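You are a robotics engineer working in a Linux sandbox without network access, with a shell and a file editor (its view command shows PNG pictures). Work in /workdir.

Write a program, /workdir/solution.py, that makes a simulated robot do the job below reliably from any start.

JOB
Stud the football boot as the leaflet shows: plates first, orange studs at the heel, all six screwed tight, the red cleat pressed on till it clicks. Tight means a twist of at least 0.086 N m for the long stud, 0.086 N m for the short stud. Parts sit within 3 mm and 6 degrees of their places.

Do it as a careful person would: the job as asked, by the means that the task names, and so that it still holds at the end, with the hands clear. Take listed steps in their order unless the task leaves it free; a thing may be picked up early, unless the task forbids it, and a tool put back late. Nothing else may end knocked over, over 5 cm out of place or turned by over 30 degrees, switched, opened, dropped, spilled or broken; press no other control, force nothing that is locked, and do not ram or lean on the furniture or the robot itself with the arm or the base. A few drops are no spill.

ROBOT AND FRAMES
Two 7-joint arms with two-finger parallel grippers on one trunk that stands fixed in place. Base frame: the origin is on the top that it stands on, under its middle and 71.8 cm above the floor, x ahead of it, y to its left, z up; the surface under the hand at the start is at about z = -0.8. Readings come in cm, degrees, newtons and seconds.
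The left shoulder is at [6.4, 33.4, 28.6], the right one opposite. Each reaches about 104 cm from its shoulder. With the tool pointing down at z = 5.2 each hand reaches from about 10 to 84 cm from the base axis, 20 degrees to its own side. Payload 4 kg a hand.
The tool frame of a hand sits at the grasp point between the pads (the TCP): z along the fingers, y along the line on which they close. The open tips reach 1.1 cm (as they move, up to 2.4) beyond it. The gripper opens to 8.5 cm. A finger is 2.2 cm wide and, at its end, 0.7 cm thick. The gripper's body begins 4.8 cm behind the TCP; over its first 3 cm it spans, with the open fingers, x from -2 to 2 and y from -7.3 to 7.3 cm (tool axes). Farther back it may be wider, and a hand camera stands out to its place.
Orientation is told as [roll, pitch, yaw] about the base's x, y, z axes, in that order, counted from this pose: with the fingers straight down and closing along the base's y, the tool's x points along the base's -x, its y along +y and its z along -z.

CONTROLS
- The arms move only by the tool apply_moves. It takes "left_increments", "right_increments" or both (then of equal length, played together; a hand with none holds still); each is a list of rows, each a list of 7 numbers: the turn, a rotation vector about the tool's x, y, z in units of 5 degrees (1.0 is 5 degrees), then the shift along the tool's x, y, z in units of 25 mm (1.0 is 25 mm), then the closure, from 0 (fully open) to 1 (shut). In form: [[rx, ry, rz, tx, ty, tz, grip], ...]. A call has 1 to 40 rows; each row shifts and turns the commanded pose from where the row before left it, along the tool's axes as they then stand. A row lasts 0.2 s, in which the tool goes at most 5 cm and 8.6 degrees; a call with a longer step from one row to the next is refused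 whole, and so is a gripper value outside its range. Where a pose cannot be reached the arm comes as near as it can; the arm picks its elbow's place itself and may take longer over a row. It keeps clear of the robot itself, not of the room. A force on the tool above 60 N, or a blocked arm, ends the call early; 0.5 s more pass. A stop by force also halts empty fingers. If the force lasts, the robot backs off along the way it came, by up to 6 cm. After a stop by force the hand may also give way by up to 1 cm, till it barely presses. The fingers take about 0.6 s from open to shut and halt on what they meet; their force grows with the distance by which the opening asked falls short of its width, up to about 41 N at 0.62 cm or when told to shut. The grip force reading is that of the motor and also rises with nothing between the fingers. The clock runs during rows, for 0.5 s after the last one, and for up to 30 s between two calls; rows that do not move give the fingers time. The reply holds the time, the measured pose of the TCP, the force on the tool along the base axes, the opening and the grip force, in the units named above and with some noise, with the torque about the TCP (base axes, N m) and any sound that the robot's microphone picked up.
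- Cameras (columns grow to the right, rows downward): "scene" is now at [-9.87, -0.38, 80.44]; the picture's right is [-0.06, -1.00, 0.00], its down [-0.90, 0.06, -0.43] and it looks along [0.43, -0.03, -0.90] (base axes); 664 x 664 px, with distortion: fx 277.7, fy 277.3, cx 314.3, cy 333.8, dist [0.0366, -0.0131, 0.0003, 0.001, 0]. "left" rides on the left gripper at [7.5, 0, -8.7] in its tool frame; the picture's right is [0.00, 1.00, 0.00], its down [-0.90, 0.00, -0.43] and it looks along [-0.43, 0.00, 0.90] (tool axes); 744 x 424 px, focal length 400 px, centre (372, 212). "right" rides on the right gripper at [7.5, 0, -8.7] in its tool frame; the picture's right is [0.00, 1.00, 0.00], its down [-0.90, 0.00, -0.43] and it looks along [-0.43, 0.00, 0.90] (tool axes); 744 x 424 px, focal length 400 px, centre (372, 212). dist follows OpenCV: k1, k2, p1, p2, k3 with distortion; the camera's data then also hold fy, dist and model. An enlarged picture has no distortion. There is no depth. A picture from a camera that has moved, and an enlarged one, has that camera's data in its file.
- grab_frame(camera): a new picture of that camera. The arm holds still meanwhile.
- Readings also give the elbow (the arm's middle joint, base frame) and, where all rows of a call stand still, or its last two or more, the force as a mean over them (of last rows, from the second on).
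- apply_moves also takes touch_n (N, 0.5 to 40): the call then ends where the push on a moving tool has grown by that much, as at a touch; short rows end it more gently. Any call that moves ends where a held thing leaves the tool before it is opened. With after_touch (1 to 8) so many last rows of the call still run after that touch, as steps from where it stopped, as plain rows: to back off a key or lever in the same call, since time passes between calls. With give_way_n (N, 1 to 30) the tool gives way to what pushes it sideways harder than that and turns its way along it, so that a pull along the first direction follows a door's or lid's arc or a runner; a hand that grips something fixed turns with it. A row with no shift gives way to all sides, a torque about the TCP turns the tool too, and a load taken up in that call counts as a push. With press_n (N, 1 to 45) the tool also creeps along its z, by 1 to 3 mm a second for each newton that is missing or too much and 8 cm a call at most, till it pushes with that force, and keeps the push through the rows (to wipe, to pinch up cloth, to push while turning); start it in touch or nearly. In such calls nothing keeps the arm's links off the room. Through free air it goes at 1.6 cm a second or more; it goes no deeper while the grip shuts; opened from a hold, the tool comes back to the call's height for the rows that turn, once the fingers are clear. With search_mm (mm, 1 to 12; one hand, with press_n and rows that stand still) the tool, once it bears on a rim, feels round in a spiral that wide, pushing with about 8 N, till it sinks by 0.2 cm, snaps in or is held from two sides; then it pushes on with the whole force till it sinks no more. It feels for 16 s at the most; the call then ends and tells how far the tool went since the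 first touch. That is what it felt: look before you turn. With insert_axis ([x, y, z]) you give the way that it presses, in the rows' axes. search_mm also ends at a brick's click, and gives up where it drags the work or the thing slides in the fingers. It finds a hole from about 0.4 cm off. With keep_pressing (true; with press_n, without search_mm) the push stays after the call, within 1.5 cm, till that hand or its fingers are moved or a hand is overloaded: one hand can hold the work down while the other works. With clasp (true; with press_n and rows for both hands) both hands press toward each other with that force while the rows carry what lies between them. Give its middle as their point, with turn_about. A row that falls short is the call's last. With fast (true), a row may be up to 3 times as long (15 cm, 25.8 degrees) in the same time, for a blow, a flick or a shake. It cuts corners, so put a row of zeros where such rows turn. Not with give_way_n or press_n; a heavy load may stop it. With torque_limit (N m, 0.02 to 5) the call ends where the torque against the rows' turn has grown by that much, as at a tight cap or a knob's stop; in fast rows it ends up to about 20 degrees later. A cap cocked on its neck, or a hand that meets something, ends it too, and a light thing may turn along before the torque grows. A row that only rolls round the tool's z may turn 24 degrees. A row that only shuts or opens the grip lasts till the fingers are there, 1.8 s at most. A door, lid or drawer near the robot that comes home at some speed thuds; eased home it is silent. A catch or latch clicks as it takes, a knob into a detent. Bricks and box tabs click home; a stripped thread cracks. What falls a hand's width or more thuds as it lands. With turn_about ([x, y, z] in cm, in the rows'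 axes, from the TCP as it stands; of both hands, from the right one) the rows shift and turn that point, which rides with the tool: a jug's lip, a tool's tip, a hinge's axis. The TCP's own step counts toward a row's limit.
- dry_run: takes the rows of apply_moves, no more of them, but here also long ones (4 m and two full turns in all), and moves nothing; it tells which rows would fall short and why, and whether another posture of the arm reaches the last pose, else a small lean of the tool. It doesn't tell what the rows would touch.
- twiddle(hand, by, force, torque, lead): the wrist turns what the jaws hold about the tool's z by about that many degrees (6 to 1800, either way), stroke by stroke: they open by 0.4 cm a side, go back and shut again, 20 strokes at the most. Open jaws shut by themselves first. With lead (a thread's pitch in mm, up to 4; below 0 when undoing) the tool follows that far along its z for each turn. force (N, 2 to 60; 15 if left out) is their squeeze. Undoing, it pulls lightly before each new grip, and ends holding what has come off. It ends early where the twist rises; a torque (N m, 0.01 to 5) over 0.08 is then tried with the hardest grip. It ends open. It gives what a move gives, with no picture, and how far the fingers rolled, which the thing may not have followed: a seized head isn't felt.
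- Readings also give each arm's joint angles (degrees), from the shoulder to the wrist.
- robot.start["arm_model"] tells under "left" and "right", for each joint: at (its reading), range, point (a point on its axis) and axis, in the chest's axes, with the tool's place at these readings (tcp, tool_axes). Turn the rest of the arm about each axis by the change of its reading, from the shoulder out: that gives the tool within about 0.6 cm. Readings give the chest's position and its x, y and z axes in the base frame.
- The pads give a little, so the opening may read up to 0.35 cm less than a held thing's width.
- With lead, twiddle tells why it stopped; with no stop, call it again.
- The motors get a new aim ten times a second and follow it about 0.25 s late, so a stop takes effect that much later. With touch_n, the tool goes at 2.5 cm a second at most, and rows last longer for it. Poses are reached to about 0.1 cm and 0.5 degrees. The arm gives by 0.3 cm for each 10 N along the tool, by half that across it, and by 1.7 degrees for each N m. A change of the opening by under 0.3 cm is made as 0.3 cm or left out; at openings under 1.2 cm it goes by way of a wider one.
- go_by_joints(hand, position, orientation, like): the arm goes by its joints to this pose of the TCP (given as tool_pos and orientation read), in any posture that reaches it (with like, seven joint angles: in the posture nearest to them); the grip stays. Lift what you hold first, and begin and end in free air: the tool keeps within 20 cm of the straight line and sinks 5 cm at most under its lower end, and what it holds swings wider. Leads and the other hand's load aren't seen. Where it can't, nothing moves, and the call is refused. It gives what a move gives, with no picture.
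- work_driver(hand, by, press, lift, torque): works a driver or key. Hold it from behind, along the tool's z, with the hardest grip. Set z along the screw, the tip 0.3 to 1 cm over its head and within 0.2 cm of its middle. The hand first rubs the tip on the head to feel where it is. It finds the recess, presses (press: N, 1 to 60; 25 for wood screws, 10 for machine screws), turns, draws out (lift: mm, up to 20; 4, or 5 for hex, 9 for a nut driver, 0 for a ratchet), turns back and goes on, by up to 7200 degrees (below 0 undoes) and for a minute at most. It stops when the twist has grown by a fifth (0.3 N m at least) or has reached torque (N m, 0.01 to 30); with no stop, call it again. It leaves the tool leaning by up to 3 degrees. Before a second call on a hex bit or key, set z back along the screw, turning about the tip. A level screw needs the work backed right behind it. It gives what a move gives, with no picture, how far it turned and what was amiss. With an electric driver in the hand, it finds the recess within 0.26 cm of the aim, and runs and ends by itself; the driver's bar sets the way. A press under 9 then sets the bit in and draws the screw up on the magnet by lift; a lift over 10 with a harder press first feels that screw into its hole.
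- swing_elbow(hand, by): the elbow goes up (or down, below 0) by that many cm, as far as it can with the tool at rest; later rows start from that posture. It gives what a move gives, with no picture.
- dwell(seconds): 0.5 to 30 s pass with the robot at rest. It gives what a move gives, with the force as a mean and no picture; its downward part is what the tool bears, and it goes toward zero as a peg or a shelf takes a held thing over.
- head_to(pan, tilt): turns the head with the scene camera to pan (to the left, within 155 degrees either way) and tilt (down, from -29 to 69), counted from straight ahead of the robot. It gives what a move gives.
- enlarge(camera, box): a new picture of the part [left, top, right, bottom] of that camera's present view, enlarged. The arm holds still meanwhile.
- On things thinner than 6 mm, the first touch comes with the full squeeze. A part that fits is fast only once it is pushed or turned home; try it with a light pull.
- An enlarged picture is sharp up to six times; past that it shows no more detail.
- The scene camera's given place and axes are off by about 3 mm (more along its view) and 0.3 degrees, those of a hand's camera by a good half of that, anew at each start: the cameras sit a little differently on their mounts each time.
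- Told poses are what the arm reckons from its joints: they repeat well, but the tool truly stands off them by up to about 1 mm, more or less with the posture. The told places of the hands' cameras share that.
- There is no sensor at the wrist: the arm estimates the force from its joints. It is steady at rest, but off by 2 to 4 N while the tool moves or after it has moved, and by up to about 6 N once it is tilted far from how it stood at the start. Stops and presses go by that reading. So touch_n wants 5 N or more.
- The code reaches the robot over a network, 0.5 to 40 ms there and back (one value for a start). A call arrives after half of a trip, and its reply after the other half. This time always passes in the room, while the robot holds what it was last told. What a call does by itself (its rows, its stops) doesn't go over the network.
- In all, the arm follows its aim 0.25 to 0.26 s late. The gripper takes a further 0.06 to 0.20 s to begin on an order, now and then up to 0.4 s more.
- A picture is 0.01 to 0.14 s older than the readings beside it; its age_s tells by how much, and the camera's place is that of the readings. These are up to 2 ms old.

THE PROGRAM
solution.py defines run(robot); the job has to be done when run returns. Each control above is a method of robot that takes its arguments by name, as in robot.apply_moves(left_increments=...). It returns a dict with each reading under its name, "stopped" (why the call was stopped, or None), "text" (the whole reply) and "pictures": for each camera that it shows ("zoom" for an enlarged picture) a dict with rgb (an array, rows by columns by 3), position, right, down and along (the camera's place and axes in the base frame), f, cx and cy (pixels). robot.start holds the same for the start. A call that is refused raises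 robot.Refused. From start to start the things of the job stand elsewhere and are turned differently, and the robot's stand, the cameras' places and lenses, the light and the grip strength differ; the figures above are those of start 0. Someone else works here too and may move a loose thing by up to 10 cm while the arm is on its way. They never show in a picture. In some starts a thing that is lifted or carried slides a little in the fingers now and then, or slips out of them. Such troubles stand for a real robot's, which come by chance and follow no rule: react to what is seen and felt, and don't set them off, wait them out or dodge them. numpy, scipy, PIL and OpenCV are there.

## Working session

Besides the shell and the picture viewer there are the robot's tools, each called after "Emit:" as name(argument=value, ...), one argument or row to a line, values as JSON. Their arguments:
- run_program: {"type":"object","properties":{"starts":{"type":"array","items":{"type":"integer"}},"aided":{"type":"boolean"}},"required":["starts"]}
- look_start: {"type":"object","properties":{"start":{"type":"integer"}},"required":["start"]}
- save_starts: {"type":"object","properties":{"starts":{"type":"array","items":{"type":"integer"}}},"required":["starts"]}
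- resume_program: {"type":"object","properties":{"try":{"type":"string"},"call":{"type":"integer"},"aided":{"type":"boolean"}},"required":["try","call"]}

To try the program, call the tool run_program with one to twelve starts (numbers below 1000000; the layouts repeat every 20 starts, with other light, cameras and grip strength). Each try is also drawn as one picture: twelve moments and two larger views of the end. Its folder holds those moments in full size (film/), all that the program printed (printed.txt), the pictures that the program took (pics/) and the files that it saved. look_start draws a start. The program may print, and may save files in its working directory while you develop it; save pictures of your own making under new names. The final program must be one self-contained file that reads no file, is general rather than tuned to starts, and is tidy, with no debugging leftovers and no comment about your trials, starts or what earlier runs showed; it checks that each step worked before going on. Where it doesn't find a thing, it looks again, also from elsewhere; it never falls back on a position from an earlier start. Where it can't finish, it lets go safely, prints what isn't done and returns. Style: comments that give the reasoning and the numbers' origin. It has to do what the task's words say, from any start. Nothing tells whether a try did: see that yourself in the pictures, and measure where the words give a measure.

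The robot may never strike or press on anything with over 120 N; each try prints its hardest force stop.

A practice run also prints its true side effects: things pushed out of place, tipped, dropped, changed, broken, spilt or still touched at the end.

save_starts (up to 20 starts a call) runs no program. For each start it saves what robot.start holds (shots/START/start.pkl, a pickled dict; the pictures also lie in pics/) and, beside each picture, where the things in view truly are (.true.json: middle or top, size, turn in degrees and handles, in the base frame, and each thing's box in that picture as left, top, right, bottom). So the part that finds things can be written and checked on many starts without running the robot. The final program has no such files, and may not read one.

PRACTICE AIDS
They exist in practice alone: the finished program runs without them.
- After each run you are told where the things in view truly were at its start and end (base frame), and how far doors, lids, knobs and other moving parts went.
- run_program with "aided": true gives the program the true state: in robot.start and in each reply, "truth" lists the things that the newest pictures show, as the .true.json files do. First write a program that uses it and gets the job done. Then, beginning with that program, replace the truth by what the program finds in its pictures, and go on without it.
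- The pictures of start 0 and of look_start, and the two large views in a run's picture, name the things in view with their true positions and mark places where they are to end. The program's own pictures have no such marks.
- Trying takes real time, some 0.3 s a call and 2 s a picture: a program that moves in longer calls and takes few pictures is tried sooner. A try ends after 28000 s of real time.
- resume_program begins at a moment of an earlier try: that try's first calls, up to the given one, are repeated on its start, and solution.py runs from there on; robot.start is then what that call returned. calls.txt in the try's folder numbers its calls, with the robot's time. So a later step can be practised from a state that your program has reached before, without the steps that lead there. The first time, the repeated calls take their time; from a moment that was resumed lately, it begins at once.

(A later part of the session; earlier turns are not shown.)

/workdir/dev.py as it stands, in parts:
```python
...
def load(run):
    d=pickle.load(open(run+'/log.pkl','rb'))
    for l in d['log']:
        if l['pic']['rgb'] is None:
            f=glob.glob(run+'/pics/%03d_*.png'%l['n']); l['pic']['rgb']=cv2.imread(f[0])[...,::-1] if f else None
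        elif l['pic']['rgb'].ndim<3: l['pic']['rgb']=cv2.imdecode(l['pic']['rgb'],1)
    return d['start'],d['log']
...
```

View /workdir/start0/pics/000_scene.png

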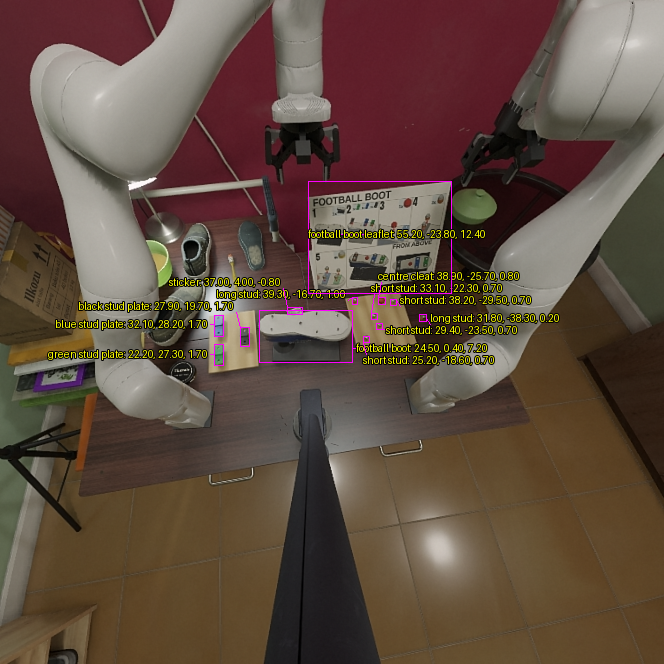

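```bash
cd /workdir && cut -c1-260 runs/015_start3/notes.txt | grep -v ' find \| loose ' | head -120
```

```text
2 1s TEXT ['right hand out of reach, approached as far as the arm can: row 1']
17 38s TEXT ['stopped in row 19 (right hand): the force on the tool passed its limit at 60 N (the readings are from after the stop); the commanded pose is now the measured one']
23 48s pin [ 20.42 5.88 14.33 267.81] [-0.11 -0.23 0. 0.78] [0.46]
25 52s pin [ 20.31 5.75 14.33 267.79] [-0.1 -0.14 0. -0.02] [0.56]
27 56s pin [ 20.39 5.62 14.33 268.18] [ 0.08 -0.12 0. 0.39] [0.45]
29 58s TEXT ['right hand out of reach, approached as far as the arm can: row 1']
31 63s pin [ 20.34 5.79 14.33 267.71] [-0.05 0.16 0. -0.47] [0.8]
31 63s cal right [ 20.44 5.8 14.33 267.53 0.1 -0.17 0.26 -0.19 -0.03 0.13] [0.84 0.87 0.77 0.9 ]
39 79s TEXT ['stopped in row 16 (left hand): the force on the tool passed its limit at 60 N (the readings are from after the stop); the commanded pose is now the measured one']
45 92s pin [ 20.31 5.87 14.36 267.64] [-0.11 0.25 -0. 1.37] [0.61]
47 96s pin [ 20.3 5.65 14.36 267.61] [-0.01 -0.22 -0. -0.04] [0.52]
49 100s pin [ 20.46 5.68 14.36 267.69] [ 0.16 0.03 -0. 0.09] [0.67]
52 105s pin [ 20.26 5.6 14.36 267.63] [-0.21 -0.08 -0. -0.06] [0.7]
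52 105s cal left [ 20.38 5.76 14.36 267.63 -0.05 -0. -0.14 -0.1 -0.2 0.06] [0.74 0.74 0.8 0.79]
52 105s head error [ 0.31 -0.05 0. ] [152.09 150.87 147.15] [([171.11, 166.52, 154.89], dtype=float32), ([159.35, 155.44, 149.42], dtype=float32)]
52 105s SITE green plate
60 122s green plate [18.19 30.72 1.93] 0.0 0.9 0.88
60 122s head shift [0.24 0.19 0. ]
60 122s grasp right [18.22 29.63 3.96] [-0.01 0.5 -0.87] [-0.02 0.87 0.5 ] 9.51 1.8 {'lean': 30, 'straight': False, 't': ([1.08, 0. , 2.58]), 'worth': (11.766666666666666), 'rest': 0, 'set_lean': (30.0), 'drop': 0} ((1.3772693589010678), (0.8138956670258715)) 
60 122s TROUBLE the fingers cannot get at the green plate
69 143s green plate [18.2 30.73 1.91] 0.0 0.91 0.88
69 143s head shift [0.24 0.19 0. ]
69 143s grasp right [18.23 29.65 3.93] [-0.01 0.5 -0.87] [-0.02 0.87 0.5 ] 9.49 1.8 {'lean': 30, 'straight': False, 't': ([1.08, 0. , 2.58]), 'worth': (11.766666666666666), 'rest': 0, 'set_lean': (30.0), 'drop': 0} ((1.3489271097399118), (0.7993738453743298)) 
69 143s TROUBLE the fingers cannot get at the green plate
69 143s SITE blue plate
77 163s TEXT ['right hand out of reach, approached as far as the arm can: row 1']
78 165s TEXT ['right hand out of reach, approached as far as the arm can: row 3 (row 3: the arm would meet the other arm; short by 0.5 cm and 7.0 degrees)']
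82 180s blue plate [28.22 31.04 1.89] 0.0 0.88 0.93
82 180s head shift [0.41 0.16 0. ]
82 180s grasp right [28.23 30.69 4.03] [-0. 0.17 -0.98] [-0.03 0.98 0.17] 11.97 1.8 {'lean': 10, 'straight': False, 't': ([0.35, 0. , 2.69]), 'worth': (12.233333333333334), 'rest': 0, 'set_lean': (10.0), 'drop': 0} ((1.4503818138142888), (2.524833859581861)) N
82 180s TROUBLE the fingers cannot get at the blue plate
90 200s TEXT ['right hand out of reach, approached as far as the arm can: row 3 (row 3: the arm would meet the other arm; short by 0.5 cm and 7.0 degrees)']
94 216s blue plate [28.23 31. 1.96] 0.0 0.86 0.93
94 216s head shift [0.42 0.14 0. ]
94 216s grasp right [28.24 30.65 4.1 ] [-0. 0.17 -0.98] [-0.03 0.98 0.17] 11.97 1.8 {'lean': 10, 'straight': False, 't': ([0.35, 0. , 2.69]), 'worth': (12.233333333333334), 'rest': 0, 'set_lean': (10.0), 'drop': 0} ((1.5181565890986028), (2.499044504962235)) N
94 216s TROUBLE the fingers cannot get at the blue plate
94 216s SITE black plate
103 236s black plate [23.44 22.89 1.89] 0.0 0.85 0.84
103 236s grasp right [23.44 22.89 4.21] [ 0. -0. -1.] [-0.03 1. -0. ] 15.41 1.8 {'lean': 0, 'straight': True, 't': ([0. , 0. , 2.87]), 'worth': 20} ((1.7330026425760778), (0.16585034026958567)) False
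107 244s near [23.45 22.88 1.92] [ 0.01 -0.01 0.03] 0.84 0.88
114 252s closed [ 0.01 -0.01 0.02] 0.79 [-0. -0.01 2.89]
117 255s TEXT ['right hand out of reach, approached as far as the arm can: row 1']
119 257s in hand [0.04 0. 0.03] 4.54 0.97 0.9 0.79
119 257s pin [ 20.44 5.8 14.36 267.77] [ 0.05 0.02 -0. -0.05] [0.88]
125 263s settled [-0.08 0.04 1.49]
129 271s touch True [-0.08 0.06 -0.08] [ 1.1 -0.8 1.2]
131 273s SITE red cleat
141 288s [((1.88), 1), ((1.88), 1), ((1.53), 179), ((1.53), 179)]
141 288s red cleat [ 33.79 -20.54 0.89] 0.0 0.81 0.96
141 288s head shift [-0.15 -0.17 0. ]
141 288s grasp right [ 33.79 -20.54 2.66] [-0. -0. -1.] [-0.87 0.49 0. ] 19.49 3.16 {'lean': 0, 'straight': True, 't': ([0. , 0. , 2.57]), 'worth': 20} ((0.1817988583271436), (2.2446275435368612)) False
145 297s near [ 33.8 -20.54 0.92] [0.01 0. 0.03] 0.76 0.94
153 306s closed [ 0.05 0.05 -0. ] 2.21 [ 0.02 -0.06 2.57]
157 314s in hand [ 0.03 0.02 -0.1 ] 1.08 0.79 0.82 2.21
157 314s pin [ 20.45 5.8 14.36 267.48] [ 0.06 0.03 -0. -0.18] [0.85]
158 316s settled [-0.01 0.01 0.95]
160 320s touch True [0.02 0.01 0.21] [ 1.8 -0.9 -0.3]
161 320s TEXT ['the right tool went since the first touch: [0.03, -0.07, -0.13]', 'heard: snap', 'stopped in row 3 (right hand): it sank and bears again, or is held from two sides; the commanded pose is now the measured one']
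161 328s search [ 0.05 -0.03 0.08] [ 1.4 1.2 -2.9]
169 338s height 0.12
170 339s SITE first long stud on the black plate
224 429s TEXT ['left hand out of reach, approached as far as the arm can: row 1']
```

```bash
cd /workdir && cat > t16.py <<'EOF'
import pickle,json,glob,numpy as np
for n in range(20):
    fs=glob.glob(f'shots/{n}/pics/*scene*.true.json')
    if not fs: 
        print(n,'none'); continue
    T=json.load(open(fs[0]))
    T=T if isinstance(T,list) else T.get('things',T)
    out=[]
    for t in T:
        if 'plate' in t['name'] or t['name']=='football boot':
            c=np.array(t.get('centre') or t.get('middle') or t.get('top'))
            out.append('%s (%.0f,%.0f) y%.0f L%.0f R%.0f'%(t['name'][:5],c[0],c[1],t.get('yaw',0),np.hypot(c[0]-6.4,c[1]-33.4),np.hypot(c[0]-6.4,c[1]+33.4)))
    print(n,' | '.join(sorted(out)))
EOF
python t16.py; ls shots
```

```text
0 black (28,20) y-85 L25 R57 | blue  (32,28) y-85 L26 R67 | footb (24,0) y-93 L38 R38 | green (22,27) y-85 L17 R63
1 black (26,22) y-88 L23 R59 | blue  (31,30) y-88 L25 R68 | footb (24,3) y-85 L35 R40 | green (21,30) y-88 L15 R65
2 black (33,25) y-97 L28 R64 | blue  (39,32) y-97 L33 R73 | footb (28,6) y-103 L35 R45 | green (29,33) y-97 L23 R70
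3 black (23,23) y-88 L20 R59 | blue  (28,31) y-88 L22 R68 | footb (20,5) y-92 L32 R40 | green (18,31) y-88 L12 R65
4 black (34,22) y-96 L30 R62 | blue  (40,29) y-96 L34 R71 | footb (27,4) y-96 L36 R43 | green (30,30) y-96 L24 R68
5 black (34,23) y-94 L29 R63 | blue  (39,31) y-94 L33 R72 | footb (30,4) y-100 L37 R44 | green (29,32) y-94 L23 R69 | stud  (34,27) y-94 L28 R66
6 black (27,20) y-79 L25 R57 | blue  (30,29) y-79 L24 R67 | footb (26,1) y-85 L38 R40 | green (21,27) y-79 L16 R62
7 black (32,20) y-92 L29 R59 | blue  (37,28) y-92 L31 R69 | footb (30,2) y-91 L39 R43 | green (27,28) y-92 L22 R65 | stud  (32,24) y-92 L27 R63
8 black (28,27) y-87 L23 R64 | blue  (33,35) y-87 L27 R74 | footb (24,8) y-84 L31 R45 | green (23,35) y-87 L17 R70 | stud  (28,31) y-87 L22 R68
9 black (34,18) y-93 L31 R59 | blue  (39,26) y-93 L34 R68 | footb (30,-1) y-90 L42 R41 | green (29,27) y-93 L24 R64
10 black (25,15) y-86 L26 R52 | blue  (30,23) y-86 L25 R61 | footb (24,-4) y-86 L41 R34 | green (20,23) y-86 L17 R58
11 black (29,26) y-91 L24 R64 | blue  (35,34) y-91 L28 R73 | footb (26,7) y-97 L33 R45 | green (25,35) y-91 L18 R70
12 black (34,19) y-96 L31 R59 | blue  (40,27) y-96 L34 R69 | footb (29,0) y-97 L40 R41 | green (30,28) y-96 L24 R65
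13 black (25,14) y-85 L27 R52 | blue  (30,23) y-85 L26 R61 | footb (25,-4) y-84 L41 R35 | green (20,22) y-85 L18 R57 | stud  (25,18) y-85 L24 R55
14 black (33,24) y-88 L28 R63 | blue  (38,32) y-88 L31 R73 | footb (28,5) y-91 L36 R44 | green (28,32) y-88 L21 R68 | stud  (33,28) y-88 L27 R67
15 black (30,26) y-86 L24 R63 | blue  (34,34) y-86 L28 R73 | footb (28,7) y-83 L34 R46 | green (24,33) y-86 L18 R69 | stud  (29,30) y-86 L23 R67
16 black (32,23) y-95 L27 R62 | blue  (38,31) y-95 L31 R71 | footb (25,5) y-89 L34 R42 | green (28,32) y-95 L21 R68
17 black (26,16) y-88 L26 R53 | blue  (30,24) y-88 L26 R62 | footb (23,-2) y-91 L39 R35 | green (20,24) y-88 L17 R59
18 black (29,26) y-92 L24 R63 | blue  (35,33) y-92 L28 R73 | footb (26,7) y-90 L33 R45 | green (25,34) y-92 L18 R70 | stud  (30,30) y-92 L24 R67
19 black (29,25) y-94 L24 R63 | blue  (35,33) y-94 L28 R72 | footb (25,6) y-88 L33 R44 | green (25,33) y-94 L18 R69 | stud  (29,29) y-94 L23 R67
0
1
10
1019
11
12
13
14
15
16
17
18
19
2
20
21
24
3
31
34
38
39
4
5
54
58
59
6
7
79
8
9
```

```bash
cd /workdir && sed -n '13,21p;36,42p;119,131p;157,170p' runs/015_start3/trace.txt | cut -c1-250; cat runs/015_start3/printed.txt | tail -5; python - <<'EOF'
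import pickle
d=pickle.load(open('/workdir/runs/015_start3/log.pkl','rb'))
for t in d['start']['truth']: print(t)
EOF
```

```text
13 33.8 apply r 4  [20.66,9.87,32.92] [0.2,0.0,177.0] F [1.0,0.3,-0.9] g 8.52 0.0 q [61,21,-15,78,6,83,-79] footb [20.4,4.6,7.5] y-92.0 t0 
14 35.5 apply r 6  [20.65,9.88,20.87] [0.2,0.0,177.0] F [1.1,1.3,0.0] g 8.52 0.0 q [61,26,-14,93,7,62,-80] footb [20.4,4.6,7.5] y-92.0 t0 
15 37.0 apply r 2  [20.65,9.88,20.88] [0.2,0.0,177.0] F [1.0,1.4,-0.1] g 0.0 31.5 q [61,26,-15,93,7,62,-80] footb [20.4,4.6,7.5] y-92.0 t0 
16 37.9 apply r 2  [20.64,9.9,18.4] [0.2,0.0,177.0] F [0.6,1.1,-0.5] g 0.0 32.4 q [61,28,-14,95,8,58,-81] footb [20.4,4.6,7.5] y-92.0 t0 
17 42.1 apply r 22 {'touch_n': 7.0} [20.66,10.08,16.67] [-0.1,0.0,177.1] F [1.7,1.9,2.1] g 0.0 31.8 q [62,29,-14,97,8,55,-81] footb [20.4,4.6,7.4] y-92.0 t0 ['stopped in row 19 (right hand): the force on the tool passed its limit at 60 N (the reading
18 43.4 apply r 14 {'touch_n': 7.0} [20.65,10.03,16.7] [0.0,0.0,177.1] F [0.0,1.3,1.1] g 0.0 32.3 q [62,29,-14,97,8,55,-81] footb [20.4,4.6,7.4] y-92.0 t0 ['touch']
19 44.5 apply r 3  [20.64,10.01,21.67] [0.0,0.0,177.1] F [2.0,-0.1,-1.5] g 0.0 32.2 q [61,25,-14,92,7,63,-80] footb [20.4,4.6,7.5] y-92.0 t0 
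20 46.0 apply r 2  [20.64,10.0,21.65] [0.0,0.0,177.1] F [2.0,-0.2,-1.6] g 8.52 0.1 q [61,25,-14,92,7,63,-80] footb [20.4,4.6,7.5] y-92.0 t0 
21 47.0 apply r 2  [20.66,10.0,24.35] [0.0,0.0,177.1] F [0.7,1.9,-2.3] g 8.52 0.0 q [61,24,-14,89,6,68,-80] footb [20.4,4.6,7.5] y-92.0 t0 
36 76.5 apply l 6  [20.68,9.34,20.74] [-0.1,-0.1,176.2] F [1.0,-0.9,0.4] g 8.52 0.0 q [44,4,-14,123,1,53,-56] footb [20.4,4.6,7.5] y-92.0 t0 
37 78.0 apply l 2  [20.68,9.35,20.73] [-0.1,-0.1,176.2] F [0.9,-0.8,0.4] g 0.0 29.7 q [44,4,-14,123,1,53,-56] footb [20.4,4.6,7.5] y-92.0 t0 
38 78.9 apply l 2  [20.65,9.38,18.22] [-0.1,-0.2,176.2] F [0.7,-1.4,1.1] g 0.0 29.1 q [45,7,-14,126,2,48,-57] footb [20.4,4.6,7.5] y-92.0 t0 
39 82.5 apply l 22 {'touch_n': 7.0} [20.66,9.27,16.69] [-0.1,-0.2,176.2] F [1.1,-1.2,-0.6] g 0.0 28.9 q [45,9,-14,127,3,44,-58] footb [20.4,4.6,7.4] y-92.0 t0 ['stopped in row 16 (left hand): the force on the tool passed its limit at 60 N (the readin
40 83.6 apply l 16 {'touch_n': 7.0} [20.67,9.24,16.73] [-0.1,-0.1,176.2] F [0.5,-1.6,0.5] g 0.0 29.2 q [45,9,-14,127,3,44,-58] footb [20.4,4.6,7.5] y-92.0 t0 ['touch']
41 84.7 apply l 3  [20.71,9.27,21.72] [0.0,-0.1,176.2] F [1.5,-0.2,-1.0] g 0.0 29.0 q [44,3,-14,122,1,55,-55] footb [20.4,4.6,7.5] y-92.0 t0 
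42 86.2 apply l 2  [20.71,9.27,21.71] [-0.1,-0.1,176.2] F [1.5,-0.3,-0.9] g 8.47 0.2 q [44,4,-14,122,1,55,-55] footb [20.4,4.6,7.5] y-92.0 t0 
119 enlarge right hover black plate
120 258.7 apply r 4  [20.76,13.59,18.75] [-0.1,-4.0,-92.4] F [0.2,-0.4,-0.1] g 0.79 39.9 q [59,35,-23,83,15,68,3] black [20.7,13.5,16.4] y-92.0 t4 
121 259.6 apply r 2  [20.76,13.59,18.77] [-0.1,-4.0,-92.4] F [0.2,-0.4,-0.1] g 0.79 40.1 q [59,35,-23,83,15,68,3] black [20.7,13.5,16.5] y-92.0 t4 
122 260.5 apply r 2  [20.76,13.61,18.66] [-0.1,-4.0,-92.4] F [0.5,0.1,0.0] g 0.79 39.5 q [59,35,-23,83,15,68,3] black [20.7,13.5,16.3] y-92.0 t4 
123 261.4 apply r 2  [20.74,13.5,18.77] [-0.1,-4.0,-92.4] F [0.9,0.7,-0.5] g 0.79 39.7 q [59,35,-23,83,15,68,3] black [20.7,13.4,16.5] y-92.0 t4 
124 262.4 apply r 2  [20.77,13.59,18.73] [-0.1,-4.0,-92.4] F [1.0,0.7,-0.9] g 0.79 39.6 q [59,35,-23,83,15,68,3] black [20.7,13.5,16.4] y-92.0 t4 
125 263.3 apply r 2  [20.66,13.61,18.76] [-0.1,-4.0,-92.4] F [1.1,0.7,-0.6] g 0.79 39.7 q [59,35,-23,83,15,68,3] black [20.6,13.5,16.4] y-92.0 t4 
126 266.2 apply r 14 {'touch_n': 7.0} [20.67,13.56,17.32] [-0.1,-4.0,-92.4] F [2.5,0.4,-0.6] g 0.79 40.0 q [59,36,-23,85,15,66,2] black [20.6,13.4,15.0] y-92.0 t4 ['touch']
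127 267.9 apply r 7 {'touch_n': 7.0} [20.68,13.6,17.25] [-0.1,-3.9,-92.4] F [1.7,-0.6,0.1] g 0.79 39.8 q [59,36,-23,85,15,66,2] black [20.6,13.5,15.0] y-92.0 t4 ['touch']
128 269.2 apply r 7 {'touch_n': 7.0} [20.68,13.6,17.2] [-0.1,-3.9,-92.4] F [0.9,-0.2,1.6] g 0.79 39.8 q [59,36,-23,85,15,66,2] black [20.6,13.5,14.9] y-92.0 t3 ['touch']
129 270.7 apply r 6 {'touch_n': 7.0} [20.66,13.63,17.19] [-0.1,-3.9,-92.4] F [1.1,-0.8,1.2] g 0.79 39.4 q [59,36,-23,85,15,66,2] black [20.6,13.5,14.9] y-92.0 t3 ['touch']
130 271.8 apply r 2  [20.71,13.63,17.3] [-0.1,-3.8,-92.4] F [0.0,-0.6,8.4] g 1.49 0.1 q [59,36,-23,85,15,66,2] black [20.6,13.5,14.8] y-92.0 t0 
131 272.9 apply r 3  [20.67,13.53,21.12] [-0.1,-3.9,-92.4] F [1.1,-1.1,-1.3] g 1.49 0.1 q [59,34,-24,81,14,72,3] black [20.6,13.5,15.0] y-92.0 t0 
157 enlarge right hover red cleat
158 316.0 apply r 5  [20.35,5.83,17.78] [-0.1,1.0,177.3] F [1.9,-0.3,-1.2] g 2.21 40.3 q [65,23,-7,104,4,53,-77] centr [20.4,5.8,16.1] y130.0 t1 
159 318.3 apply r 11 {'touch_n': 7.0} [20.38,5.83,17.04] [-0.2,1.0,177.3] F [2.2,-1.2,-0.3] g 2.21 40.0 q [65,23,-7,105,5,52,-77] centr [20.4,5.8,15.3] y130.0 t1 ['touch']
160 319.9 apply r 9 {'touch_n': 7.0} [20.38,5.83,17.04] [-0.2,1.0,177.3] F [1.8,-0.9,-0.3] g 2.21 39.6 q [65,23,-7,105,5,52,-77] centr [20.4,5.8,15.3] y130.0 t1 ['touch']
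161 327.6 apply r 3 {'press_n': 25,'search_mm': 3} [20.41,5.79,16.91] [-1.2,0.2,177.1] F [1.4,1.2,-2.9] g 2.21 40.1 q [64,23,-7,106,4,50,-76] centr [20.4,5.8,15.2] y129.0 t0 ['the right tool went since the first touch: [0.03,-0.07,-0.13]','heard: sna
162 328.7 apply r 2  [20.42,5.78,17.0] [-1.2,0.2,177.1] F [1.7,0.3,-1.1] g 2.81 0.0 q [64,23,-7,106,4,50,-76] centr [20.4,5.8,15.2] y129.0 t0 
163 329.8 apply r 3  [20.44,5.76,21.02] [-1.3,0.2,177.1] F [1.9,-0.2,-2.6] g 2.81 0.0 q [64,20,-8,102,3,57,-75] centr [20.4,5.8,15.2] y129.0 t0 
164 330.8 apply r 2  [20.43,5.77,21.73] [-1.3,0.2,177.1] F [2.0,-0.1,-1.2] g 2.81 0.0 q [63,19,-8,101,3,59,-75] centr [20.4,5.8,15.2] y129.0 t0 
165 331.7 apply r 2  [20.42,5.79,21.71] [-0.2,0.2,177.7] F [2.3,0.0,-1.1] g 2.81 0.0 q [64,20,-8,100,3,60,-75] centr [20.4,5.8,15.2] y129.0 t0 
166 332.8 apply r 2  [20.42,5.78,21.71] [-0.2,0.2,177.7] F [2.4,0.1,-1.0] g 0.0 32.4 q [64,20,-8,100,3,60,-75] centr [20.4,5.8,15.2] y129.0 t0 
167 333.7 apply r 2  [20.45,5.73,19.18] [-0.2,0.2,177.7] F [0.9,-1.0,0.9] g 0.0 32.2 q [64,22,-8,103,4,56,-75] centr [20.4,5.8,15.2] y129.0 t0 
168 336.0 apply r 12 {'touch_n': 7.0} [20.48,5.74,18.45] [-0.2,0.2,177.7] F [1.0,0.0,1.5] g 0.0 30.2 q [64,22,-8,104,4,54,-75] centr [20.4,5.8,15.2] y129.0 t0 ['touch']
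169 337.5 apply r 11 {'touch_n': 7.0} [20.48,5.74,18.45] [-0.2,0.2,177.7] F [1.0,0.4,1.4] g 0.0 29.8 q [64,22,-8,104,4,54,-75] centr [20.4,5.8,15.2] y129.0 t0 ['touch']
170 338.6 apply r 3  [20.45,5.74,21.44] [-0.3,0.2,177.7] F [0.8,-0.5,-1.9] g 0.0 32.5 q [64,20,-8,101,3,60,-75] centr [20.4,5.8,15.2] y129.0 t0 
Trouble: the fingers cannot get at the blue plate
Trouble: the fingers cannot get at the blue plate
Trouble: no loose long stud is to be seen
Trouble: no loose long stud is to be seen
clock 447.4 real 567 cpu 42
{'name': 'football boot', 'centre': [20.4, 4.6, 7.5], 'size': [25.4, 12.0, 16.2], 'yaw': -92.0, 'tilt': 0, 'foot_top_z': [-0.6, 15.6]}
{'name': 'black stud plate', 'centre': [23.4, 22.9, 2.0], 'size': [2.6, 5.9, 1.1], 'yaw': -88.0, 'tilt': 0, 'foot_top_z': [1.4, 2.5]}
{'name': 'blue stud plate', 'centre': [28.2, 31.0, 2.0], 'size': [2.6, 7.4, 1.1], 'yaw': -88.0, 'tilt': 0, 'foot_top_z': [1.4, 2.5]}
{'name': 'green stud plate', 'centre': [18.2, 30.7, 2.0], 'size': [2.6, 6.2, 1.1], 'yaw': -88.0, 'tilt': 0, 'foot_top_z': [1.4, 2.5]}
{'name': 'long stud', 'centre': [21.6, -30.5, 1.2], 'size': [1.8, 1.8, 2.0], 'yaw': 52.0, 'tilt': 0, 'foot_top_z': [0.2, 2.2]}
{'name': 'long stud', 'centre': [30.6, -14.9, 1.2], 'size': [1.8, 1.8, 2.0], 'yaw': -88.0, 'tilt': 0, 'foot_top_z': [0.2, 2.2]}
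{'name': 'short stud', 'centre': [23.2, -25.3, 1.0], 'size': [1.8, 1.8, 1.5], 'yaw': 136.0, 'tilt': 0, 'foot_top_z': [0.2, 1.7]}
{'name': 'short stud', 'centre': [30.3, -30.2, 1.0], 'size': [1.8, 1.8, 1.5], 'yaw': -159.0, 'tilt': 0, 'foot_top_z': [0.2, 1.7]}
{'name': 'short stud', 'centre': [21.5, -14.7, 1.0], 'size': [1.8, 1.8, 1.5], 'yaw': -14.0, 'tilt': 0, 'foot_top_z': [0.2, 1.7]}
{'name': 'short stud', 'centre': [26.1, -20.2, 1.0], 'size': [1.8, 1.8, 1.5], 'yaw': -146.0, 'tilt': 0, 'foot_top_z': [0.2, 1.7]}
{'name': 'centre cleat', 'centre': [33.8, -20.5, 1.0], 'size': [2.2, 2.2, 1.6], 'yaw': -77.0, 'tilt': 0, 'foot_top_z': [0.2, 1.8]}
{'name': 'football boot leaflet', 'centre': [47.4, -18.1, 12.7], 'size': [42.0, 19.3, 26.5], 'yaw': -90.0, 'tilt': 0, 'foot_top_z': [-0.6, 25.9]}
{'name': 'right insole', 'centre': [57.0, 18.6, 0.0], 'size': [12.5, 6.6, 0.4], 'yaw': 8.0, 'tilt': 0, 'foot_top_z': [-0.2, 0.2]}
{'name': 'left insole', 'centre': [56.5, 19.5, -0.4], 'size': [12.5, 6.6, 0.4], 'yaw': 10.0, 'tilt': 0, 'foot_top_z': [-0.6, -0.2]}
{'name': 'insole ball', 'centre': [66.0, 20.1, 0.0], 'moves': 'turns', 'axis': [0.14, -0.99, 0.0], 'pivot': [63.2, 19.7, 0.0], 'now': -0.0, 'shut_open': [-50.0, 65.0]}
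{'name': 'insole ball', 'centre': [65.5, 20.9, -0.4], 'moves': 'turns', 'axis': [0.17, -0.98, 0.0], 'pivot': [62.7, 20.4, -0.4], 'now': -0.0, 'shut_open': [-50.0, 65.0]}
```

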